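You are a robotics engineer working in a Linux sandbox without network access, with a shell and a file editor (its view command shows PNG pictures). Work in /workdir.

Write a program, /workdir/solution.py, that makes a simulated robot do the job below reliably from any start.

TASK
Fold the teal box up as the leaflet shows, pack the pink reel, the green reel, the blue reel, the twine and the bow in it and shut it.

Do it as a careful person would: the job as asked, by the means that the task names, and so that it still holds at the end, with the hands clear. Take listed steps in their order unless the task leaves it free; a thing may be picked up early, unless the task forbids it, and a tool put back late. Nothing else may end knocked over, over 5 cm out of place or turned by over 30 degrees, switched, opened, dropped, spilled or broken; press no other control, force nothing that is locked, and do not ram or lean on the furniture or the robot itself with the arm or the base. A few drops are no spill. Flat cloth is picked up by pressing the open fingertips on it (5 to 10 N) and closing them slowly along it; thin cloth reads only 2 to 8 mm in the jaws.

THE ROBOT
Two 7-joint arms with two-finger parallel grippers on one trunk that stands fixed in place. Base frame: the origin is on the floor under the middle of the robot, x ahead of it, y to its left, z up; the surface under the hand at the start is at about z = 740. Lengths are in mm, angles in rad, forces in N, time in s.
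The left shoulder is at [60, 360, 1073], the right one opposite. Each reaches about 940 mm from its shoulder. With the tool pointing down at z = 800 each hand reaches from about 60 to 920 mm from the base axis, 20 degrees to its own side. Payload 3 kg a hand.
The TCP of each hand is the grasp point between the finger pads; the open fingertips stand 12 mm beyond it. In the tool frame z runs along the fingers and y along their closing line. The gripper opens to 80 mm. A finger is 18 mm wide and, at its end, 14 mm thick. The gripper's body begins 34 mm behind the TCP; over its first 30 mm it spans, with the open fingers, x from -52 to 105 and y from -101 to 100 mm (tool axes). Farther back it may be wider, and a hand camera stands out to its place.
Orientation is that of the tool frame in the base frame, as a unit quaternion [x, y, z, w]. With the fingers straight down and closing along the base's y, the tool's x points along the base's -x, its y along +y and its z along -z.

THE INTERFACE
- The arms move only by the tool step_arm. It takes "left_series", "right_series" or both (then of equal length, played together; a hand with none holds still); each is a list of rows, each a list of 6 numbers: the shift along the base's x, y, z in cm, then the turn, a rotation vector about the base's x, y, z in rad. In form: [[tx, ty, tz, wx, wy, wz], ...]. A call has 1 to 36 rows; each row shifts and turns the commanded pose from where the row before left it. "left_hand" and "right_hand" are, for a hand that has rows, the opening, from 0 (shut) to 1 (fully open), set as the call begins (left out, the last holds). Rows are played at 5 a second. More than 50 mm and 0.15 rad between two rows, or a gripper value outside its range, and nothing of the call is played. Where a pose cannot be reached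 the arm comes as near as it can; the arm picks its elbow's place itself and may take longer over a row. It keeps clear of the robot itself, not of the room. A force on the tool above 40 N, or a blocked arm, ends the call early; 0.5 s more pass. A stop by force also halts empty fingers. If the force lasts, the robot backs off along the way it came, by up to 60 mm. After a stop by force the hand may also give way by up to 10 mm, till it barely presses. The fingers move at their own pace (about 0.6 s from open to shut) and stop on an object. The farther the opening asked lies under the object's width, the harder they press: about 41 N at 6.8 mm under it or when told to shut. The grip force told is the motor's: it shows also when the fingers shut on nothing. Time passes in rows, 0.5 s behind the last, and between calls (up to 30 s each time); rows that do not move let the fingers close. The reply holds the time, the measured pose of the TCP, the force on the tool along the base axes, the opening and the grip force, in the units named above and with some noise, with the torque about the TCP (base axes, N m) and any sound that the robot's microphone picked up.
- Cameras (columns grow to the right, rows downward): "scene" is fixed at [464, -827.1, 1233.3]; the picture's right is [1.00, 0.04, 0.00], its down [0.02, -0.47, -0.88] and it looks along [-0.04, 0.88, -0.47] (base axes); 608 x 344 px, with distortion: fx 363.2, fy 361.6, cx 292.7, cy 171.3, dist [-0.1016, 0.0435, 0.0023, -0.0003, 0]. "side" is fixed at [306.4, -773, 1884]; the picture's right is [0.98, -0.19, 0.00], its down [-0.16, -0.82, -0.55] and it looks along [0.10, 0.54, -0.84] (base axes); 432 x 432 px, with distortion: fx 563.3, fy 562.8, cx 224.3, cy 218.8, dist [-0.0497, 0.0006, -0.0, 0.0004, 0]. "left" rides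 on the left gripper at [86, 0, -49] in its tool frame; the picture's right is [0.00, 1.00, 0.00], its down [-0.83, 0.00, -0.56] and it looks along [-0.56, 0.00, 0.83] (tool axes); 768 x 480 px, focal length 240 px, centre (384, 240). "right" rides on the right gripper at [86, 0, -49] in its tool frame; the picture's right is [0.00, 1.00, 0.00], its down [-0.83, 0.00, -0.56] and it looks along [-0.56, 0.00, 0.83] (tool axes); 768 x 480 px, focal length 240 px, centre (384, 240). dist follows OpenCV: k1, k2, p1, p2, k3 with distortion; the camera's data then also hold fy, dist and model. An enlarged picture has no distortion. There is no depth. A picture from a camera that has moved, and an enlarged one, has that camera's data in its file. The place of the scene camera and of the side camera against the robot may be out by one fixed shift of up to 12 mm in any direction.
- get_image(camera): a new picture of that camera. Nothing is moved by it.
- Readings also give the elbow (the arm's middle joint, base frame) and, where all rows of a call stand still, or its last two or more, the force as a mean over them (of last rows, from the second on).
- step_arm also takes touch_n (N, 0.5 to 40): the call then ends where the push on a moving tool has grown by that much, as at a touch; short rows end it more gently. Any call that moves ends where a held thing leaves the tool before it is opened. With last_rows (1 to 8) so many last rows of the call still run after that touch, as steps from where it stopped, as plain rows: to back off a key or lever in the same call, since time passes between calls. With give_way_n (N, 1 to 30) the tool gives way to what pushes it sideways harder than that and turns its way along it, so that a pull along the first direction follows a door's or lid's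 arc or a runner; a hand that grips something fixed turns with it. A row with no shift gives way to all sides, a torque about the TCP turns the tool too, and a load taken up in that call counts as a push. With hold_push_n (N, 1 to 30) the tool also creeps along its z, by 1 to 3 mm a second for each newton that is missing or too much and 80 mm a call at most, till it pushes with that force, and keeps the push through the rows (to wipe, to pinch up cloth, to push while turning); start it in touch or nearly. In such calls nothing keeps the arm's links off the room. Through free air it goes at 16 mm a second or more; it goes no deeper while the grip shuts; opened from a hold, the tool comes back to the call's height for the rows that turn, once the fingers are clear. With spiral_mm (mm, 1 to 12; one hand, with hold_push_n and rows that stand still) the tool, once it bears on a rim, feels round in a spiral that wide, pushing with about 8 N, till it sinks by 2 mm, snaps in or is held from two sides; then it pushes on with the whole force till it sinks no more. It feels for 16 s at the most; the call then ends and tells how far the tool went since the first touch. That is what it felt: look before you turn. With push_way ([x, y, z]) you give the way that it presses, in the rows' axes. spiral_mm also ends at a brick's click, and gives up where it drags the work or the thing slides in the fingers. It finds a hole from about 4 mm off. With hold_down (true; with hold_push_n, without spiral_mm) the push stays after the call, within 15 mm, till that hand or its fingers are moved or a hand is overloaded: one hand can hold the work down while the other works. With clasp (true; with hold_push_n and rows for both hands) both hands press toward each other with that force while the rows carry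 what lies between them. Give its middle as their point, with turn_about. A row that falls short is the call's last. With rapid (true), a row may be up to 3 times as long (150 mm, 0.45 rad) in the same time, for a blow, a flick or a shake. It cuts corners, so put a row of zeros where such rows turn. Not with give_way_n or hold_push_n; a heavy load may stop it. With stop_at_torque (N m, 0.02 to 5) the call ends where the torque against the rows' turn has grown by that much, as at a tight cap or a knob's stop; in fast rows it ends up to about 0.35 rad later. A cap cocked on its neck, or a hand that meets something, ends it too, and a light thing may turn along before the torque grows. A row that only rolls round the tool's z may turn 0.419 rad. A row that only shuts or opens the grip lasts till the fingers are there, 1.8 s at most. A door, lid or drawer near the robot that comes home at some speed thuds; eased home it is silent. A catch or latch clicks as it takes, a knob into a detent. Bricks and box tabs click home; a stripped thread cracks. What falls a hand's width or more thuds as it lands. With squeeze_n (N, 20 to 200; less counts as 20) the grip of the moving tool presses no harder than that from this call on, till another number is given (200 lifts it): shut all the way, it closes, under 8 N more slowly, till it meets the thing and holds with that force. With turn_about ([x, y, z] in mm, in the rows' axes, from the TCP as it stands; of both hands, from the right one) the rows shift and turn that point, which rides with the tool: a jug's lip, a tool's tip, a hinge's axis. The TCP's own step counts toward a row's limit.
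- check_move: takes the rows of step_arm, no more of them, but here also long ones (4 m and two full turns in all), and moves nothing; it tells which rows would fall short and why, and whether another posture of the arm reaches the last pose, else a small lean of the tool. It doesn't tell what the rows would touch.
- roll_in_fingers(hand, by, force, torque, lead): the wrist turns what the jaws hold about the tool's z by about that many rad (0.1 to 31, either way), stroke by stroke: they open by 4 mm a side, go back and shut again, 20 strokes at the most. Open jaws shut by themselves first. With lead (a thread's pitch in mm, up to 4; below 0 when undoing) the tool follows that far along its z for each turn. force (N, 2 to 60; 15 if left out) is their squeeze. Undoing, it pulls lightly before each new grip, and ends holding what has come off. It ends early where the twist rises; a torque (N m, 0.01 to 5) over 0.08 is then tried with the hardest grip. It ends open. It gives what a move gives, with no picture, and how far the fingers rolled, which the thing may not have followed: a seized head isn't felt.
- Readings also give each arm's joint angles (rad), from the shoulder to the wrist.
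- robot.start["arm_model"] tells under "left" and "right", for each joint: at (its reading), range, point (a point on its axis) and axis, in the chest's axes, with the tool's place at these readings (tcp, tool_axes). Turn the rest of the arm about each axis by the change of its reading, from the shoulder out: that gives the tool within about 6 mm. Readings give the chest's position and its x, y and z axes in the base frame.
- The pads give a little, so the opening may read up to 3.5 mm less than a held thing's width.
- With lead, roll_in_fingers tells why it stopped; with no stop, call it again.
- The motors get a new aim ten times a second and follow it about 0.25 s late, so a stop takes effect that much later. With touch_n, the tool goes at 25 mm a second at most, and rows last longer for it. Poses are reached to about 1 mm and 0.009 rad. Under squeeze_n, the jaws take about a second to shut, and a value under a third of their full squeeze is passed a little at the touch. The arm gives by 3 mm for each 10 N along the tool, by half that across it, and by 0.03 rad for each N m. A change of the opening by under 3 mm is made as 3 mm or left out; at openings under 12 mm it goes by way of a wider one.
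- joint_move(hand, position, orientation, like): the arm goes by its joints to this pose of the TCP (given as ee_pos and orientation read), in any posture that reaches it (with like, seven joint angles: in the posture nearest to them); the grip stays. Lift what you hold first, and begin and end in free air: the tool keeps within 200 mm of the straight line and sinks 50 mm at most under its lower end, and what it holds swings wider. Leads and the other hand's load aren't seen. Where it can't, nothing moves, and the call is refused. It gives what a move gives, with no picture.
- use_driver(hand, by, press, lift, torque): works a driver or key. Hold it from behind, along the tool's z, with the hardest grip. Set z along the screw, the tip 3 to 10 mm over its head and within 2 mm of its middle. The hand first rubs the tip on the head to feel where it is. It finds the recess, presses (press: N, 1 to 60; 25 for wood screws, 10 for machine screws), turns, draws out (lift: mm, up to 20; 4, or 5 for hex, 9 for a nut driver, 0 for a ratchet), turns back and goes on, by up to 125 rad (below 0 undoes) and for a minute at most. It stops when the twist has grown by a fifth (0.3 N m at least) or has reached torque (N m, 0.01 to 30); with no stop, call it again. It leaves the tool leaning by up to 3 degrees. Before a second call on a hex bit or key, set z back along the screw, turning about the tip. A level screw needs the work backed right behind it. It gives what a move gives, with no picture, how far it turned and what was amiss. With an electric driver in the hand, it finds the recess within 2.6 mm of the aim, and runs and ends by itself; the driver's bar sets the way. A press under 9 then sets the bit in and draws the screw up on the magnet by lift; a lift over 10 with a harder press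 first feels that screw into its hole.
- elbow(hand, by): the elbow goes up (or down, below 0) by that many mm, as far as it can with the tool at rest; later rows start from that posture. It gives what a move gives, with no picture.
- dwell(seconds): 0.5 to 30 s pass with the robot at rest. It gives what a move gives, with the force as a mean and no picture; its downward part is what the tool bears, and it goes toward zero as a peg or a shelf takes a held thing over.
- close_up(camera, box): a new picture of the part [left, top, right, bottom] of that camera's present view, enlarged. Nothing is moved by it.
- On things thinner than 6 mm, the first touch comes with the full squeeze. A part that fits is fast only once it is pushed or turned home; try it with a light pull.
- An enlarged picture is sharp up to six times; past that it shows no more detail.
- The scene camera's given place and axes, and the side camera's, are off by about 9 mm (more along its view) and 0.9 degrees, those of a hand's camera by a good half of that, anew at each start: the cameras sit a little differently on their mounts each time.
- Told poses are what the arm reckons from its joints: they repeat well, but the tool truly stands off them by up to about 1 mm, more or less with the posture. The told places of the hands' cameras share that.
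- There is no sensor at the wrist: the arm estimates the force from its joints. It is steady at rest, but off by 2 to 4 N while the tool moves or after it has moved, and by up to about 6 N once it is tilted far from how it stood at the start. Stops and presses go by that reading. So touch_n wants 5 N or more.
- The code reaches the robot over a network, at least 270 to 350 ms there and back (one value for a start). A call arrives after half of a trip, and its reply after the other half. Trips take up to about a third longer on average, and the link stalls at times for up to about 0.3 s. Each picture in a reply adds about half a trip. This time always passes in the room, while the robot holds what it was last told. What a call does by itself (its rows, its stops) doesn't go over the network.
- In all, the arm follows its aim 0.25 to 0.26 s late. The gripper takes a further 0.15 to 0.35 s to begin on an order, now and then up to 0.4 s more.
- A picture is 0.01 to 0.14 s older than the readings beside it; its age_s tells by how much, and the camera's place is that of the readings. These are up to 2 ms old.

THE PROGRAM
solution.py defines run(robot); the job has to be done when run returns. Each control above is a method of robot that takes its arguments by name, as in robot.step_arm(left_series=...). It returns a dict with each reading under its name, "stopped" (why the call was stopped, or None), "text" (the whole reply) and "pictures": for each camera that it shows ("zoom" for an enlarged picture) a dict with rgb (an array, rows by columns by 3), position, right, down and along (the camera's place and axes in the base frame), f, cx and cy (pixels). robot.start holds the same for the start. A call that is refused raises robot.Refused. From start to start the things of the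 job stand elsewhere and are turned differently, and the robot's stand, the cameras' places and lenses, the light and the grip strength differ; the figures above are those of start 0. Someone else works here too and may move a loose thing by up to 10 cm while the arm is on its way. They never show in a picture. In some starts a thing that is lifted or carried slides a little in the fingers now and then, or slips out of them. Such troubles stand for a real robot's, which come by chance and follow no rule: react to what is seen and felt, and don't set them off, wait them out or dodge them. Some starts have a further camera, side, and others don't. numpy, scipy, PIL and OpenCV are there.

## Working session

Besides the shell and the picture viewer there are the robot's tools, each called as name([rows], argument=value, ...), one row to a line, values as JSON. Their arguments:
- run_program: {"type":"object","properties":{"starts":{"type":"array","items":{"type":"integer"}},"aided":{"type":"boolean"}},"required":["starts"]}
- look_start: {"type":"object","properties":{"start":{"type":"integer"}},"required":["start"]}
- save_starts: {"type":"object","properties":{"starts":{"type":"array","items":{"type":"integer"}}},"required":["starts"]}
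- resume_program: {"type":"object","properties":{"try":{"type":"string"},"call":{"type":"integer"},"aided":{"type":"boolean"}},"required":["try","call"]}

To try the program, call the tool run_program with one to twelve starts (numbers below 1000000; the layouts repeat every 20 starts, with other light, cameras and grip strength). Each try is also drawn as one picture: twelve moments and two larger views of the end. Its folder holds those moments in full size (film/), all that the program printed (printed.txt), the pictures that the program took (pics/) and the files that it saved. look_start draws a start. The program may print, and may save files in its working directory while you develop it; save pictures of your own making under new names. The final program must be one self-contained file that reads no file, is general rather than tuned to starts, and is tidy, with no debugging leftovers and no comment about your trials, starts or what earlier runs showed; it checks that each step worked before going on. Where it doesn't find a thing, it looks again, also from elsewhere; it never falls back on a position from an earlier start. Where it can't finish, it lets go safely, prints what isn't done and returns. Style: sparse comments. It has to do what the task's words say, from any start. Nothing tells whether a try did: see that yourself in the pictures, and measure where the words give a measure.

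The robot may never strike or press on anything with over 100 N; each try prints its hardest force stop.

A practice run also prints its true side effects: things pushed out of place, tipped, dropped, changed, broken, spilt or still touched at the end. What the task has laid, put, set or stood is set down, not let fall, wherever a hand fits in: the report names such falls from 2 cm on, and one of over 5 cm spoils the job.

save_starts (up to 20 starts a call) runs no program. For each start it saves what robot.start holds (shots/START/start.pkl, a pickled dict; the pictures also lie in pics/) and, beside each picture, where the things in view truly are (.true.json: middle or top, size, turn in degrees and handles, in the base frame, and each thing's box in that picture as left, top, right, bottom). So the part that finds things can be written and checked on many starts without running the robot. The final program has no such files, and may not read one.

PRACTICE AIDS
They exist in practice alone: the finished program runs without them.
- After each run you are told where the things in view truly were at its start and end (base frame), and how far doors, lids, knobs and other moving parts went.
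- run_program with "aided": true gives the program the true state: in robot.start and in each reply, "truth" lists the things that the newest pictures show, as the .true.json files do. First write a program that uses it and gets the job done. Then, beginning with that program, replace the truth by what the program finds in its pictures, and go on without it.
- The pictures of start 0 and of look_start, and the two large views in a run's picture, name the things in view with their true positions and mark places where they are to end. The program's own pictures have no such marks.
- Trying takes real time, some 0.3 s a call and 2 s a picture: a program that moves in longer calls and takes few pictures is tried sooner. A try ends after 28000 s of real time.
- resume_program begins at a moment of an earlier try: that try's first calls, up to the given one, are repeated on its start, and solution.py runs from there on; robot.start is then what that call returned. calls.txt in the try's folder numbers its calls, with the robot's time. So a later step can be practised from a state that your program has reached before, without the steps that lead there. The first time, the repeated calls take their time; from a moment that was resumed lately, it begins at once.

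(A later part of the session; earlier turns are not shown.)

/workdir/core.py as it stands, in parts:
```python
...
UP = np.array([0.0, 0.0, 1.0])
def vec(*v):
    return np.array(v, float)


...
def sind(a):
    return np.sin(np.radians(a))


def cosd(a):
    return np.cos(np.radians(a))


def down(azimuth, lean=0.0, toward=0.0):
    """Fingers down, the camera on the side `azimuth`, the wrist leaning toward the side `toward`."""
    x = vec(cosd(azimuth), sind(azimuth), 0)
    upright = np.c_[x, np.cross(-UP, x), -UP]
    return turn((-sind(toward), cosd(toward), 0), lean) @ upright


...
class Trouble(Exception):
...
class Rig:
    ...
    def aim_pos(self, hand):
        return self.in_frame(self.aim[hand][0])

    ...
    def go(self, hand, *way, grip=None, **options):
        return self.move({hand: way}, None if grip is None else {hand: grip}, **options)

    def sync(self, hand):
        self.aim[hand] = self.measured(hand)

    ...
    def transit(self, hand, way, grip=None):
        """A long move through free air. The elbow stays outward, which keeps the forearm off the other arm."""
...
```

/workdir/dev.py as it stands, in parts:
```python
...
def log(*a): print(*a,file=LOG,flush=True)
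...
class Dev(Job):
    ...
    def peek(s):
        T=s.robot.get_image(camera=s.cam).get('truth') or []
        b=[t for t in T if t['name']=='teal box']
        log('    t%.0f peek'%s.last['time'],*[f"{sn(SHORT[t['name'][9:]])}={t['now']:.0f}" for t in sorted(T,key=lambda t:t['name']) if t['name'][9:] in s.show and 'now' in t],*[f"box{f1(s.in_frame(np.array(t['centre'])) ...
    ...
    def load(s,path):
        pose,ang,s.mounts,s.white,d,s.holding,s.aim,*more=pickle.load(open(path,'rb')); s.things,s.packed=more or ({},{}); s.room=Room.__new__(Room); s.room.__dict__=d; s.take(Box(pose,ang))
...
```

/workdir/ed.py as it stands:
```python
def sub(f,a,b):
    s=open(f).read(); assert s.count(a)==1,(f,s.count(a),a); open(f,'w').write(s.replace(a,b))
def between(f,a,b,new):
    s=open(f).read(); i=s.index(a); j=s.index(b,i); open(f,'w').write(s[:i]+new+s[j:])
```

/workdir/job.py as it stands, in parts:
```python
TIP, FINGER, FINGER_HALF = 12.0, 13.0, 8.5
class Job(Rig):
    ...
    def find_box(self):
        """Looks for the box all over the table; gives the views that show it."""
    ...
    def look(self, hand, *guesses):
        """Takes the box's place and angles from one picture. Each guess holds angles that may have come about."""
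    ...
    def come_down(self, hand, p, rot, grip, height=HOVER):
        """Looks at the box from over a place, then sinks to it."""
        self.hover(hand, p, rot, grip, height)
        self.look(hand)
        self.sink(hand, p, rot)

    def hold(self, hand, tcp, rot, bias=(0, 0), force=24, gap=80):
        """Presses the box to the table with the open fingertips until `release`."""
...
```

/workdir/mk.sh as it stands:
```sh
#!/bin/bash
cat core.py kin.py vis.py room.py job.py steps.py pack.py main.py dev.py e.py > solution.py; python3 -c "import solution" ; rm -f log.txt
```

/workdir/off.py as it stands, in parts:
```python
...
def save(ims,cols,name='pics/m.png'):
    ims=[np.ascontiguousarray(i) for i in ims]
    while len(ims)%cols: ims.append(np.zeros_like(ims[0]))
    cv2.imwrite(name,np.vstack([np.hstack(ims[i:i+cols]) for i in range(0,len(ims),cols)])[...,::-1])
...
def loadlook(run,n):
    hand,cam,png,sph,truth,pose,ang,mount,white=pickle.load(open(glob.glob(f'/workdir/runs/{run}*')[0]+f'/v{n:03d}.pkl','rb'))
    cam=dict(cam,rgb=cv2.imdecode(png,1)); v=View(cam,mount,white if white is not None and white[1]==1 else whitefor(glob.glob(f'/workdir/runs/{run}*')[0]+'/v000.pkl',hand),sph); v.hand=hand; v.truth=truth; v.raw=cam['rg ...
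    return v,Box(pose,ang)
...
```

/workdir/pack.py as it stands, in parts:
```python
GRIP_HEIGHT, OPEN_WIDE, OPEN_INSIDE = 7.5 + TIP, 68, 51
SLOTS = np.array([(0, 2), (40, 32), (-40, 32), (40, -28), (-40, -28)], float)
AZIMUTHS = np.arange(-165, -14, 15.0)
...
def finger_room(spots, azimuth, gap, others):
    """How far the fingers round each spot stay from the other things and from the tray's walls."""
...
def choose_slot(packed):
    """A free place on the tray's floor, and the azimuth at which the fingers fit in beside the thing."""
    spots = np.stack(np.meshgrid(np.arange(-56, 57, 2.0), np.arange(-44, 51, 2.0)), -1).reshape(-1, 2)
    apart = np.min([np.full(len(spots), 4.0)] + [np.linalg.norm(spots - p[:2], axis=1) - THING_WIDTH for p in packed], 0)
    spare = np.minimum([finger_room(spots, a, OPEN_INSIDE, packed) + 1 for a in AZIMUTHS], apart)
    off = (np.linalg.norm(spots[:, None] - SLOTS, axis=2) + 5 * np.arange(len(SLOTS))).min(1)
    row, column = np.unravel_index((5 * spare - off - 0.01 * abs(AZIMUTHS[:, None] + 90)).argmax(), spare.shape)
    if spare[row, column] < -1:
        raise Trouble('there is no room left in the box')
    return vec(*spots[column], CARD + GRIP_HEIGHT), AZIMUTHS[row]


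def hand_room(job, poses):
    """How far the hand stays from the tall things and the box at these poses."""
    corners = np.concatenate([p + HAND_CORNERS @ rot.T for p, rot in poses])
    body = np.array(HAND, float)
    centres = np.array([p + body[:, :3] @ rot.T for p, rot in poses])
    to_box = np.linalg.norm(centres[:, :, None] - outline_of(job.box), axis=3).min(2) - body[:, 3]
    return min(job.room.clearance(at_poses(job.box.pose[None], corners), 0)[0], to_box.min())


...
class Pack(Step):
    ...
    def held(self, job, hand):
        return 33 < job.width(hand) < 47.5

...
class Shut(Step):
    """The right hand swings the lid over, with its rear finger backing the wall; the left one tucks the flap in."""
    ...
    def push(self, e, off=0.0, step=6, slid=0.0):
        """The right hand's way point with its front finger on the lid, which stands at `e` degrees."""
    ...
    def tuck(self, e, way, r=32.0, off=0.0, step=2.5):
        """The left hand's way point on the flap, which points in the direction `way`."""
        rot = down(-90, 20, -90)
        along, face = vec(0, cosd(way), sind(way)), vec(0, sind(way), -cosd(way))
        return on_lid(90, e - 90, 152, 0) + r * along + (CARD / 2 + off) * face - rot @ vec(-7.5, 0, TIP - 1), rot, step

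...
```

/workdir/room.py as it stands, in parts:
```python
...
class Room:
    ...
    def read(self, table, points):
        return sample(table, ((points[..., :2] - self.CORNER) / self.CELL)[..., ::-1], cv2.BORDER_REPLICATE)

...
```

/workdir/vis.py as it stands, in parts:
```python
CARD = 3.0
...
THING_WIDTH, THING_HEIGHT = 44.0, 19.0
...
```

```bash
cd /workdir; awk '/^SHUT 1/{p=1} /^SHUT 3/{p=0} p' runs/077_start104/log.txt | grep -v "hop\|transit\|sink" | sed 's/ \(be\|fe\|s\)[+-]=[-0-9/]*//g; s/ \(top\|inner\|front\)=[0-9/]*//g' | cut -c3-170; awk '/^STEP 15/{p=1} /^SHUT 1/{p=0} p' runs/077_start104/log.txt | grep "touch$" | cut -c1-120
```

```text
UT 1
look v8 l moved[-0.5,-0.0,-0.0] err[-0.4,-1.9,-0.3] flap=51/45 lid=-0/3
  t1633 go L[-0.2,-78.3,65.4] e[0.0,0.0,0.0] F[0.7,1.5,2.2] g80 touch
  t1636 go L[-0.2,-78.3,65.0] e[-1.4,1.2,-0.4] F[1.6,1.3,18.1] g80 
look v9 r moved[-1.3,-1.7,-0.4] err[1.0,-0.3,-0.6] flap=51/49
  t1665 go l[-1.7,-82.3,65.2] e[-2.1,-1.2,-0.2] F[1.4,-4.4,18.3] g80 R[0.2,78.3,97.7] e[0.2,0.3,1.1] F[-1.9,0.7,2.3] g79 
  t1668 go L[-0.9,-149.2,89.0] e[-0.9,0.8,-6.0] F[1.0,-0.5,0.9] g30 r[0.3,78.2,97.6] e[0.3,0.2,1.0] F[-1.1,-0.9,2.2] g80 
  t1672 go l[-0.8,-149.5,88.7] e[0.1,-0.3,-0.3] F[1.1,-0.5,1.1] g30 R[0.3,55.5,66.0] e[0.3,0.3,0.5] F[-1.3,-0.5,2.2] g80 
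look v10 l moved[1.9,6.9,0.6] err[-0.9,-0.2,-0.1] back=91/90 lid=66/67 flap=42/49 w+=92/95
  t1675 go l[-0.1,-142.7,88.7] e[-0.0,-0.3,-0.3] F[1.2,-0.6,1.2] g30 R[-0.3,62.2,64.2] e[-0.3,0.6,1.1] F[-1.2,-1.1,2.3] g80 
  t1676 go L[0.4,-114.7,109.2] e[0.4,0.1,0.1] F[-0.3,-0.8,-0.6] g30 r[-0.0,62.1,63.7] e[-0.0,0.5,0.6] F[-0.7,-2.1,2.4] g80 
  t1681 go L[0.5,-114.9,108.9] e[0.5,0.4,-0.2] F[-0.4,-0.9,-0.5] g30 r[-0.3,62.0,63.8] e[-0.3,0.4,0.7] F[-0.9,-2.1,2.0] g80 
  t1683 do2 L[0.5,-114.9,108.9] e[0.5,0.4,-0.2] F[-0.0,-0.5,-0.4] g30 R[0.1,60.6,53.9] e[0.1,0.1,0.4] F[-1.9,-1.0,2.9] g80 
  t1686 go L[0.3,-129.8,94.1] e[0.3,0.2,-0.9] F[-1.0,-0.0,1.4] g30 r[-0.0,60.7,54.0] e[-0.0,0.2,0.5] F[-1.1,-0.2,2.7] g80 
  t1690 go l[0.3,-130.1,94.3] e[0.3,-0.1,-0.7] F[-1.0,-0.2,1.2] g30 R[-0.5,60.6,41.8] e[-0.5,-0.8,4.0] F[-0.8,-1.8,13.5] g80 
  t1694 go l[0.1,-130.0,94.2] e[0.1,0.0,-0.8] F[-1.1,-0.2,1.2] g30 R[-0.2,67.0,63.1] e[-0.2,-0.5,0.3] F[-2.0,0.1,1.5] g80 
  t1696 go l[0.2,-129.8,94.2] e[0.2,0.2,-0.8] F[-0.4,0.7,0.6] g30 R[-0.1,67.6,190.0] e[-0.1,0.1,0.0] F[-1.0,-1.6,1.0] g80 
look v11 l moved[-0.1,1.2,-0.2] err[-0.9,-1.3,-0.3] flap=43/55 w+=92/96 lid=52/53 w-=95/96
  t1712 peek lid=52 flap=43 box[0.9,1.3,1.0] tilt0
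UT 2
look v12 l moved[0.3,0.3,0.1] err[-1.3,-1.6,-0.2] flap=43/55 lid=52/53 w-=95/96
  t1727 go L[-0.3,-78.5,65.4] e[0.0,0.0,0.0] F[0.0,0.1,2.2] g80 touch
  t1730 go L[-0.4,-78.4,65.0] e[-1.5,1.3,-0.4] F[2.0,-0.8,17.8] g80 
look v13 r moved[0.2,-3.8,-0.8] err[-1.3,2.2,-1.1] lid=52/53
  t1745 go l[0.7,-82.2,65.0] e[-1.6,1.3,-0.4] F[1.9,-0.9,17.5] g80 R[0.4,265.7,107.0] e[0.4,0.6,0.0] F[-1.9,-0.2,-0.4] g80 
  t1745 peek lid=52 box[1.3,-2.2,1.0] tilt0
  t1749 go l[0.7,-82.2,65.0] e[-1.6,1.3,-0.4] F[1.9,-0.8,17.5] g80 R[0.3,223.9,144.6] e[0.3,-0.1,0.0] F[-3.0,-1.1,1.9] g80 
  t1749 peek lid=52 box[1.3,-2.2,1.0] tilt0
  t1753 go l[0.7,-82.2,65.0] e[-1.6,1.3,-0.4] F[1.6,-0.5,17.4] g80 R[0.1,172.3,168.2] e[0.1,-0.1,-0.2] F[-2.9,-2.3,2.2] g80 
  t1753 peek lid=52 flap=43 box[1.3,-2.2,1.0] tilt0
  t1757 go l[0.7,-82.2,65.0] e[-1.6,1.3,-0.4] F[1.8,-0.9,17.4] g80 R[0.6,114.9,175.9] e[0.6,0.2,0.4] F[-3.2,-1.2,0.9] g80 
  t1757 peek lid=52 flap=43 box[1.3,-2.2,1.0] tilt0
  t1761 go l[-0.5,-82.1,65.6] e[-2.8,1.4,0.2] F[-0.3,-0.2,4.7] g80 R[-1.1,83.4,151.4] e[0.0,0.0,0.0] F[-1.0,-1.8,1.1] g80 stopped in row 16 (right hand): the force on t
  t1761 peek lid=66 flap=50 box[0.3,-3.2,1.0] tilt0
t1761 a hand met more force than it should @do2/do/go
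  t1764 go l[-0.5,-82.2,65.5] e[-2.8,1.3,0.1] F[-0.1,1.1,4.9] g80 R[-1.8,97.7,202.4] e[-0.8,0.8,0.0] F[-2.2,-0.6,0.3] g80 
  t1767 go L[0.1,-96.8,188.6] e[0.4,-0.2,-1.4] F[0.6,-0.4,1.1] g80 
find v15 moved[-0.2,4.7,0.4] err[-0.2,-0.5,-0.7] flap=50/55 w+=92/97 lid=52/56 w-=95/97 back=52/51
    t1590 go L[18.2,-152.6,12.3] e[0.0,0.0,0.0] F[1.4,-0.4,1.7] g68 touch
    t1608 go L[40.7,-27.3,31.2] e[0.0,0.0,0.0] F[0.6,0.2,0.8] g43 touch
```

```bash
cd /workdir && python3 - <<'E'
from ed import *
between('pack.py',"    def do(self, job):\n        first, rot, _ = self.push(30)","        job.look(L, {'back': 90, 'lid': 67})",'''    def backing(self, lean, y, step=5):
        """The right hand's way point with its rear fingertip that far behind the upright wall."""
        rot = down(180, lean, 90)
        return vec(0, 83 + y, 37) - rot @ vec(0, 40, TIP), rot, step

    def swing(self, job):
        """Brings the lid to where its flap stands before the front wall; gives the box's place while it was held."""
        if job.box.angles['lid'] < 35:
            first, rot, _ = self.push(30)
            job.come_down(R, first + (0, 45, 0), rot, 80, 200)
            raised, lowered = [self.push(e) for e in range(30, 134, 3)], [self.push(e, -1, 4) for e in range(135, 160, 2)]
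        else:  # a lid that has sprung open again would bend before its wall
            job.transit(R, [(vec(0, 300, 250), down(180))], 80)
            job.come_down(R, *self.backing(45, 150)[:2], 80, 200)
            raised, lowered = [self.backing(45, 3)], [self.backing(lean, 0, 4) for lean in range(42, 29, -3)]
        job.go(R, *raised, rest=1)
        job.holding, middle = None, job.origin
        job.go(L, (job.aim_pos(L) + 20 * UP, None, 8), (vec(0, -150, 95), self.tuck(0, 0)[1]), grip=30, rest=2)
        job.sync(L)
        job.go(R, *lowered, rest=1)
        return middle

    def do(self, job):
        job.hold(*self.stations[0], force=18)
        middle = self.swing(job)
''')
E
python3 - <<'E'
import os; os.chdir('/workdir')
for f in ('core','kin','vis','room','job','steps','pack'): exec(open(f+'.py').read())
s=Shut(); np.set_printoptions(precision=1,suppress=True)
print(s.push(159,-1)[0], s.backing(30,0)[0], s.backing(45,3)[0], down(180,30,90)@vec(0,40,12))
E
awk '$2>1708 && $2<1716' runs/077_start104/calls.txt
```

```text
[ 0.  55.3 65.5] [-0.  54.4 67.4] [-0.  66.2 73.8] [  0.   28.6 -30.4]
800 1708.2 s joint_move
801 1710.2 s step_arm
802 1711.5 s dwell
803 1711.8 s get_image
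804 1712.8 s get_image
```

```bash
cd /workdir && python3 - <<'E'
from ed import *
sub('pack.py',"            job.transit(R, [(vec(0, 300, 250), down(180))], 80)\n","")
E
cat > e.py <<'E'
def main(g):
    aim=dict(g.aim); g.load('/workdir/runs/077_start104/state_16.pkl'); g.aim=aim; g.holding=None
    g.box.angles.update(back=52,lid=52,flap=50); g.find_box()
    g.chunk=4; g.cam='left'; g.show=('back wall','lid','lid flap','left lid wing','right lid wing')
    try: log('RESULT',Shut().do(g))
    finally: g.chunk=0; g.peek()
E
./mk.sh
```

```text
(no output)
```

resume_program(try="077_start104", call=804, aided=true)

```text
start 104: the program ran to its end; ended at 1842 s after 69 calls; force stops 0; side effects: rb blue reel was dropped, not set down; blue reel was let fall 5 cm into its place; picture: runs/078_start104/film.png
truly, at the start (base frame, mm): teal box middle [536.0, -190.0, 741.0], turned 147.0 degrees; pink reel middle [636.0, 279.0, 757.0], turned 153.0 degrees; teal box inside top [535.0, -191.0, 743.0], turned 147.0 degrees; green reel middle [689.0, 205.0, 757.0], turned 153.0 degrees; blue reel middle [598.0, 204.0, 757.0], turned 153.0 degrees; twine middle [651.0, 130.0, 757.0], turned 153.0 degrees; bow middle [560.0, 129.0, 757.0], turned 153.0 degrees; teal box front wall middle [593.0, -101.0, 741.0], turned to -0.0 degrees (shut 90.0, open 0.0); teal box wall top middle [608.0, -79.0, 741.0], turned to -0.0 degrees (shut 90.0, open 0.0); teal box left front ear middle [687.0, -159.0, 741.0], turned to -0.0 degrees (shut 90.0, open 0.0); teal box inner wall middle [622.0, -56.0, 741.0], turned to 0.0 degrees (shut 90.0, open 0.0); teal box left side middle [629.0, -249.0, 741.0], turned to 0.0 degrees (shut 90.0, open 0.0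); teal box right front ear middle [502.0, -40.0, 741.0], turned to -0.0 degrees (shut 90.0, open 0.0); teal box right side middle [444.0, -130.0, 741.0], turned to 0.0 degrees (shut 90.0, open 0.0); gift wrap work board middle [634.0, 186.0, 744.0], turned 153.0 degrees; teal box back wall middle [480.0, -279.0, 741.0], turned to -0.0 degrees (shut 90.0, open 0.0)
truly, at the end (base frame, mm): teal box middle [539.0, -90.0, 741.0], turned -177.0 degrees; pink reel middle [539.0, -90.0, 752.0], turned 63.0 degrees; teal box inside top [539.0, -92.0, 743.0], turned -177.0 degrees; green reel middle [500.0, -123.0, 752.0], turned -151.0 degrees; blue reel middle [582.0, -80.0, 752.0], turned 167.0 degrees; twine middle [571.0, -134.0, 752.0], turned 154.0 degrees; teal box wall top middle [535.0, -12.0, 789.0], turned to 82.4 degrees (shut 90.0, open 0.0); teal box lid middle [539.0, -97.0, 786.0], turned to 94.4 degrees (shut 90.0, open 0.0); teal box inner wall middle [535.0, -15.0, 766.0], turned to 96.7 degrees (shut 90.0, open 0.0); teal box front wall middle [535.0, -8.0, 765.0], turned to 89.4 degrees (shut 90.0, open 0.0); teal box lid flap middle [535.0, -20.0, 764.0], turned to 85.3 degrees (shut 90.0, open 0.0); teal box right lid wing middle [458.0, -99.0, 768.0], turned to 91.3 degrees (shut 90.0, open 0.0); teal box right side middle [452.0, -95.0, 765.0], turned to 89.5 degrees (shut 90.0, open 0.0); teal box right back ear middle [483.0, -171.0, 765.0], turned to 89.6 degrees (shut 90.0, open 0.0); teal box left lid wing middle [620.0, -90.0, 768.0], turned to 93.5 degrees (shut 90.0, open 0.0); teal box left side middle [626.0, -85.0, 765.0], turned to 89.5 degrees (shut 90.0, open 0.0)
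truly, parts that move: teal box front wall turns from 90 (shut) to 0 (open) degrees: -0 at the start, -0 to 90.6 on the way, 89.4 at the end; teal box wall top turns from 90 (shut) to 0 (open) degrees: -0 at the start, -0 to 82.4 on the way, 82.4 at the end; teal box left front ear turns from 90 (shut) to 0 (open) degrees: -0 at the start, -0 to 90.9 on the way, 89.6 at the end; teal box inner wall turns from 90 (shut) to 0 (open) degrees: 0 at the start, 0 to 97 on the way, 96.7 at the end; teal box left side turns from 90 (shut) to 0 (open) degrees: 0 at the start, 0 to 89.5 on the way, 89.5 at the end; teal box right front ear turns from 90 (shut) to 0 (open) degrees: -0 at the start, -0 to 90.9 on the way, 89.6 at the end; teal box right side turns from 90 (shut) to 0 (open) degrees: 0 at the start, 0 to 89.5 on the way, 89.5 at the end; teal box back wall turns from 90 (shut) to 0 (open) degrees: -0 at the start, -0 to 90.6 on the way, 87.4 at the end
DONE t1841
```

```bash
cd /workdir; grep "peek\|look\|RESULT" runs/078_start104/log.txt | sed 's/ \(be\|fe\|s\)[+-]=[-0-9/]*//g; s/ \(top\|inner\|front\)=[0-9/]*//g' | cut -c3-110; awk '/^STEP 15/{p=1} /^SHUT 1/{p=0} p' runs/077_start104/log.txt | grep -v hop | cut -c3-110 | tail -14;  python3 - <<'E'
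from off import *
ims=[]
for n in (4,5,6,7):
    v,b=loadlook('077',n); ims.append(v.raw); print(n,[(t['name'],np.round(t['centre']).tolist(),t.get('tilt')) for t in v.truth if t['name'] in ('bow','pink reel')])
save([i[40:400,130:640] for i in ims],4)
E
```

```text
look v2 l moved[-0.3,-0.2,-0.0] err[-1.1,-1.5,-0.2] flap=43/49 lid=52/55 w-=95/96 w+=92/96
look v3 r moved[0.0,0.0,0.0] err[-1.1,-1.5,-0.2] lid=52/55 flap=43/49
  t1781 peek back=84 w-=94 lid=70 flap=39 box[0.7,-7.5,1.0] tilt0
  t1783 peek back=85 w-=94 lid=73 flap=39 box[0.7,-7.5,1.0] tilt0
look v4 l moved[-0.5,7.5,0.2] err[-0.5,-0.1,0.1] back=85/90 lid=73/67 flap=39/49 w-=94/96
  t1792 peek back=85 lid=76 flap=54 box[0.7,3.1,1.0] tilt0
  t1795 peek back=86 lid=77 flap=68 box[0.8,5.1,1.0] tilt0
  t1798 peek back=86 w-=94 lid=80 flap=80 box[-0.1,6.1,1.0] tilt0
  t1801 peek back=85 lid=77 flap=100 box[-0.1,6.1,1.0] tilt0
  t1810 peek back=87 w-=94 lid=89 flap=89 w+=91 box[-0.3,4.1,1.0] tilt0
  t1813 peek back=87 w-=94 lid=94 flap=86 w+=91 box[-0.3,4.1,1.0] tilt0
look v5 l moved[1.2,-7.3,0.0] err[-0.7,-0.7,0.1] lid=94/94 flap=85/65 w+=91/96 w-=94/96
SULT True
  t1835 peek w-=94 lid=94 flap=85 w+=91 box[0.7,0.7,1.0] tilt0
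  t1590 go L[18.2,-152.6,12.3] e[0.0,0.0,0.0] F[1.4,-0.4,1.7] g68 touch
  t1591 go L[18.4,-152.3,19.5] e[-0.2,0.2,-0.3] F[0.7,-0.9,0.0] g68 
  t1594 go L[19.4,-152.9,20.0] e[0.8,-0.3,0.2] F[0.3,-1.0,0.9] g43 
  t1598 go L[40.4,-28.2,84.3] e[0.4,-0.2,-0.2] F[1.0,-1.7,1.2] g43 
look v6 check err[-1.9,-1.3,-0.2] top=82/80 fe+=90/92 s+=89/87 inner=97/97 front=89/91 flap=51/45 be+=93/93 
  t1601 set_down L[40.4,-28.3,84.4] e[0.4,-0.3,-0.1] F[1.0,-1.7,1.1] g43 
  t1604 go L[40.2,-27.8,38.5] e[0.2,0.2,1.0] F[1.8,-2.5,4.1] g43 
  t1608 go L[40.7,-27.3,31.2] e[0.0,0.0,0.0] F[0.6,0.2,0.8] g43 touch
  t1610 go L[40.2,-28.3,31.3] e[-0.5,-1.0,0.1] F[1.7,-0.6,-0.1] g51 
  t1613 go L[40.4,-28.7,81.9] e[-0.4,-1.4,0.7] F[1.5,-0.2,0.5] g51 
  t1615 go L[40.4,-28.0,130.2] e[-0.3,-0.7,0.2] F[1.8,-0.7,1.6] g51 
  t1619 transit L[-0.4,11.8,160.1] e[-0.4,-0.2,0.1] F[-0.2,-0.7,1.0] g80 
look v7 l moved[0.0,-0.4,-0.0] err[-0.9,-1.9,-0.2] flap=51/45 top=82/80 inner=97/97 s-=89/87 be-=93/92 s+=89
EP 16 shutting the lid t1620 [538.8,-96.0,182.8]
4 [('pink reel', [534.0, -96.0, 752.0], 0), ('bow', [513.0, 52.0, 749.0], 180)]
5 [('pink reel', [534.0, -96.0, 752.0], 0), ('bow', [513.0, 52.0, 749.0], 180)]
6 [('pink reel', [534.0, -96.0, 752.0], 0), ('bow', [499.0, -72.0, 814.0], 180)]
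7 [('pink reel', [537.0, -98.0, 752.0], 0), ('bow', [500.0, -73.0, 761.0], 153)]
```

View /workdir/pics/m.png

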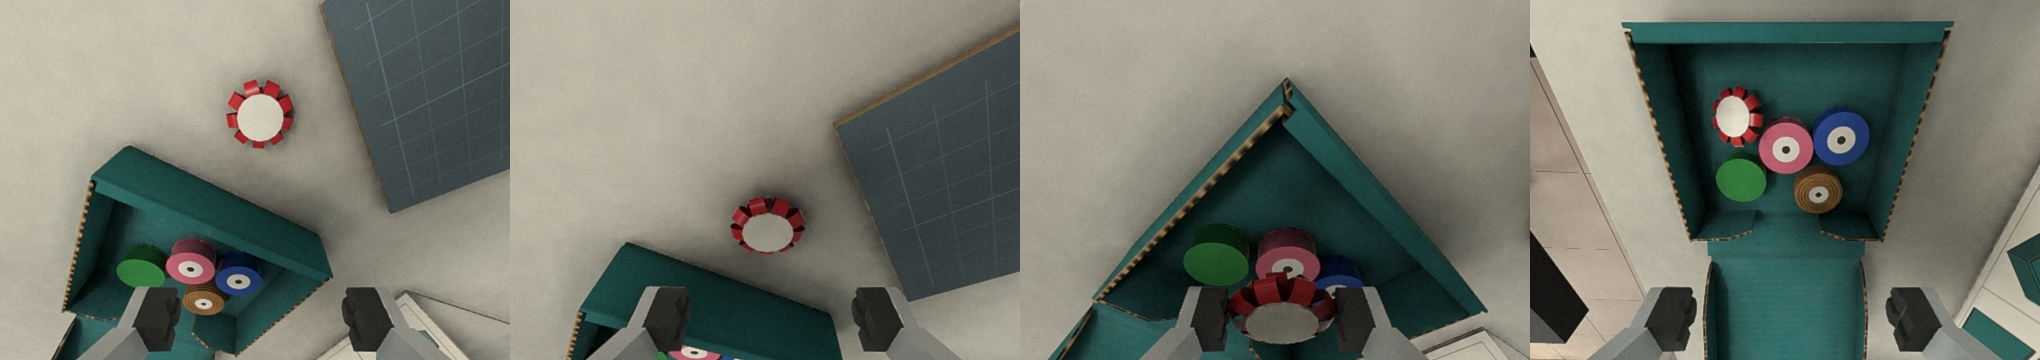

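```bash
cd /workdir && python3 - <<'E'
from ed import *
sub('pack.py',"SLOTS = np.array([(0, 2), (40, 32), (-40, 32), (40, -28), (-40, -28)], float)","SLOTS = np.array([(32, 48), (-32, 48), (52, -10), (-52, -10), (0, -40)], float)")
between('pack.py',"    spots = np.stack(np.meshgrid(np.arange(-56","\n\n\ndef hand_room",'''    spots = np.stack(np.meshgrid(np.arange(-54, 55, 2.0), np.arange(-42, 51, 2.0)), -1).reshape(-1, 2)
    apart = np.min([np.full(len(spots), 12.0)] + [np.linalg.norm(spots - p[:2], axis=1) - THING_WIDTH for p in packed], 0)
    spare = np.minimum([3 * finger_room(spots, a, OPEN_INSIDE, packed) + 9 for a in AZIMUTHS], apart)
    off = (np.linalg.norm(spots[:, None] - SLOTS, axis=2) + 2 * np.arange(len(SLOTS))).min(1)
    row, column = np.unravel_index((3 * spare - off - 0.02 * abs(AZIMUTHS[:, None] + 85)).argmax(), spare.shape)
    if spare[row, column] < 0:
        raise Trouble('there is no room left in the box')
    return vec(*spots[column], CARD + GRIP_HEIGHT), AZIMUTHS[row]''')
E
cat > t20.py <<'E'
for f in ('core','kin','vis','room','job','steps','pack'): exec(open(f+'.py').read())
rng=np.random.default_rng(0)
P=[]
for k in range(5):
    s,a=choose_slot(P); print(s[:2],a,np.round(finger_room(s[None],a,OPEN_INSIDE,P),1)); P.append(s)
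for drop in (0,1):
    gaps=[];fr=[];fail=0
    for trial in range(150):
        true=[];seen=[]; dk=rng.integers(5) if drop else -1
        try:
            for k in range(5):
                if k==dk:
                    while True:
                        p=vec(rng.uniform(-62,62),rng.uniform(-50,54),0)
                        if all(np.linalg.norm(p[:2]-q[:2])>44 for q in true): break
                else:
                    s,a=choose_slot(seen); e=rng.normal(0,1.2,2); p=s+vec(*e,0)+rng.normal(0,2.5)*vec(cosd(a),sind(a),0)
                    gaps.append(min([np.linalg.norm(p[:2]-q[:2])-44 for q in true]+[99])); fr.append(finger_room((s+vec(*e,0))[None],a,43,true)[0])
                true.append(p); seen.append(p+vec(*rng.normal(0,1.3,2),0))
        except Trouble: fail+=1
    print('drop',drop,'no room',fail,'gap pct',np.round(np.percentile(gaps,[0,1,5,25]),1),'finger pct',np.round(np.percentile(fr,[0,1,5,25]),1))
E
python3 t20.py
```

```text
[32. 48.] -90.0 [1.5]
[-32.  48.] -90.0 [1.5]
[ 52. -10.] -15.0 [6.2]
[-52. -10.] -15.0 [1.1]
[  0. -40.] -90.0 [3.]
drop 0 no room 0 gap pct [ 8.7 11.1 12.5 15.6] finger pct [0.4 1.8 3.  4.5]
drop 1 no room 19 gap pct [-2.1  0.5  5.9 14.6] finger pct [-5.4 -1.3  1.7  4.3]
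```

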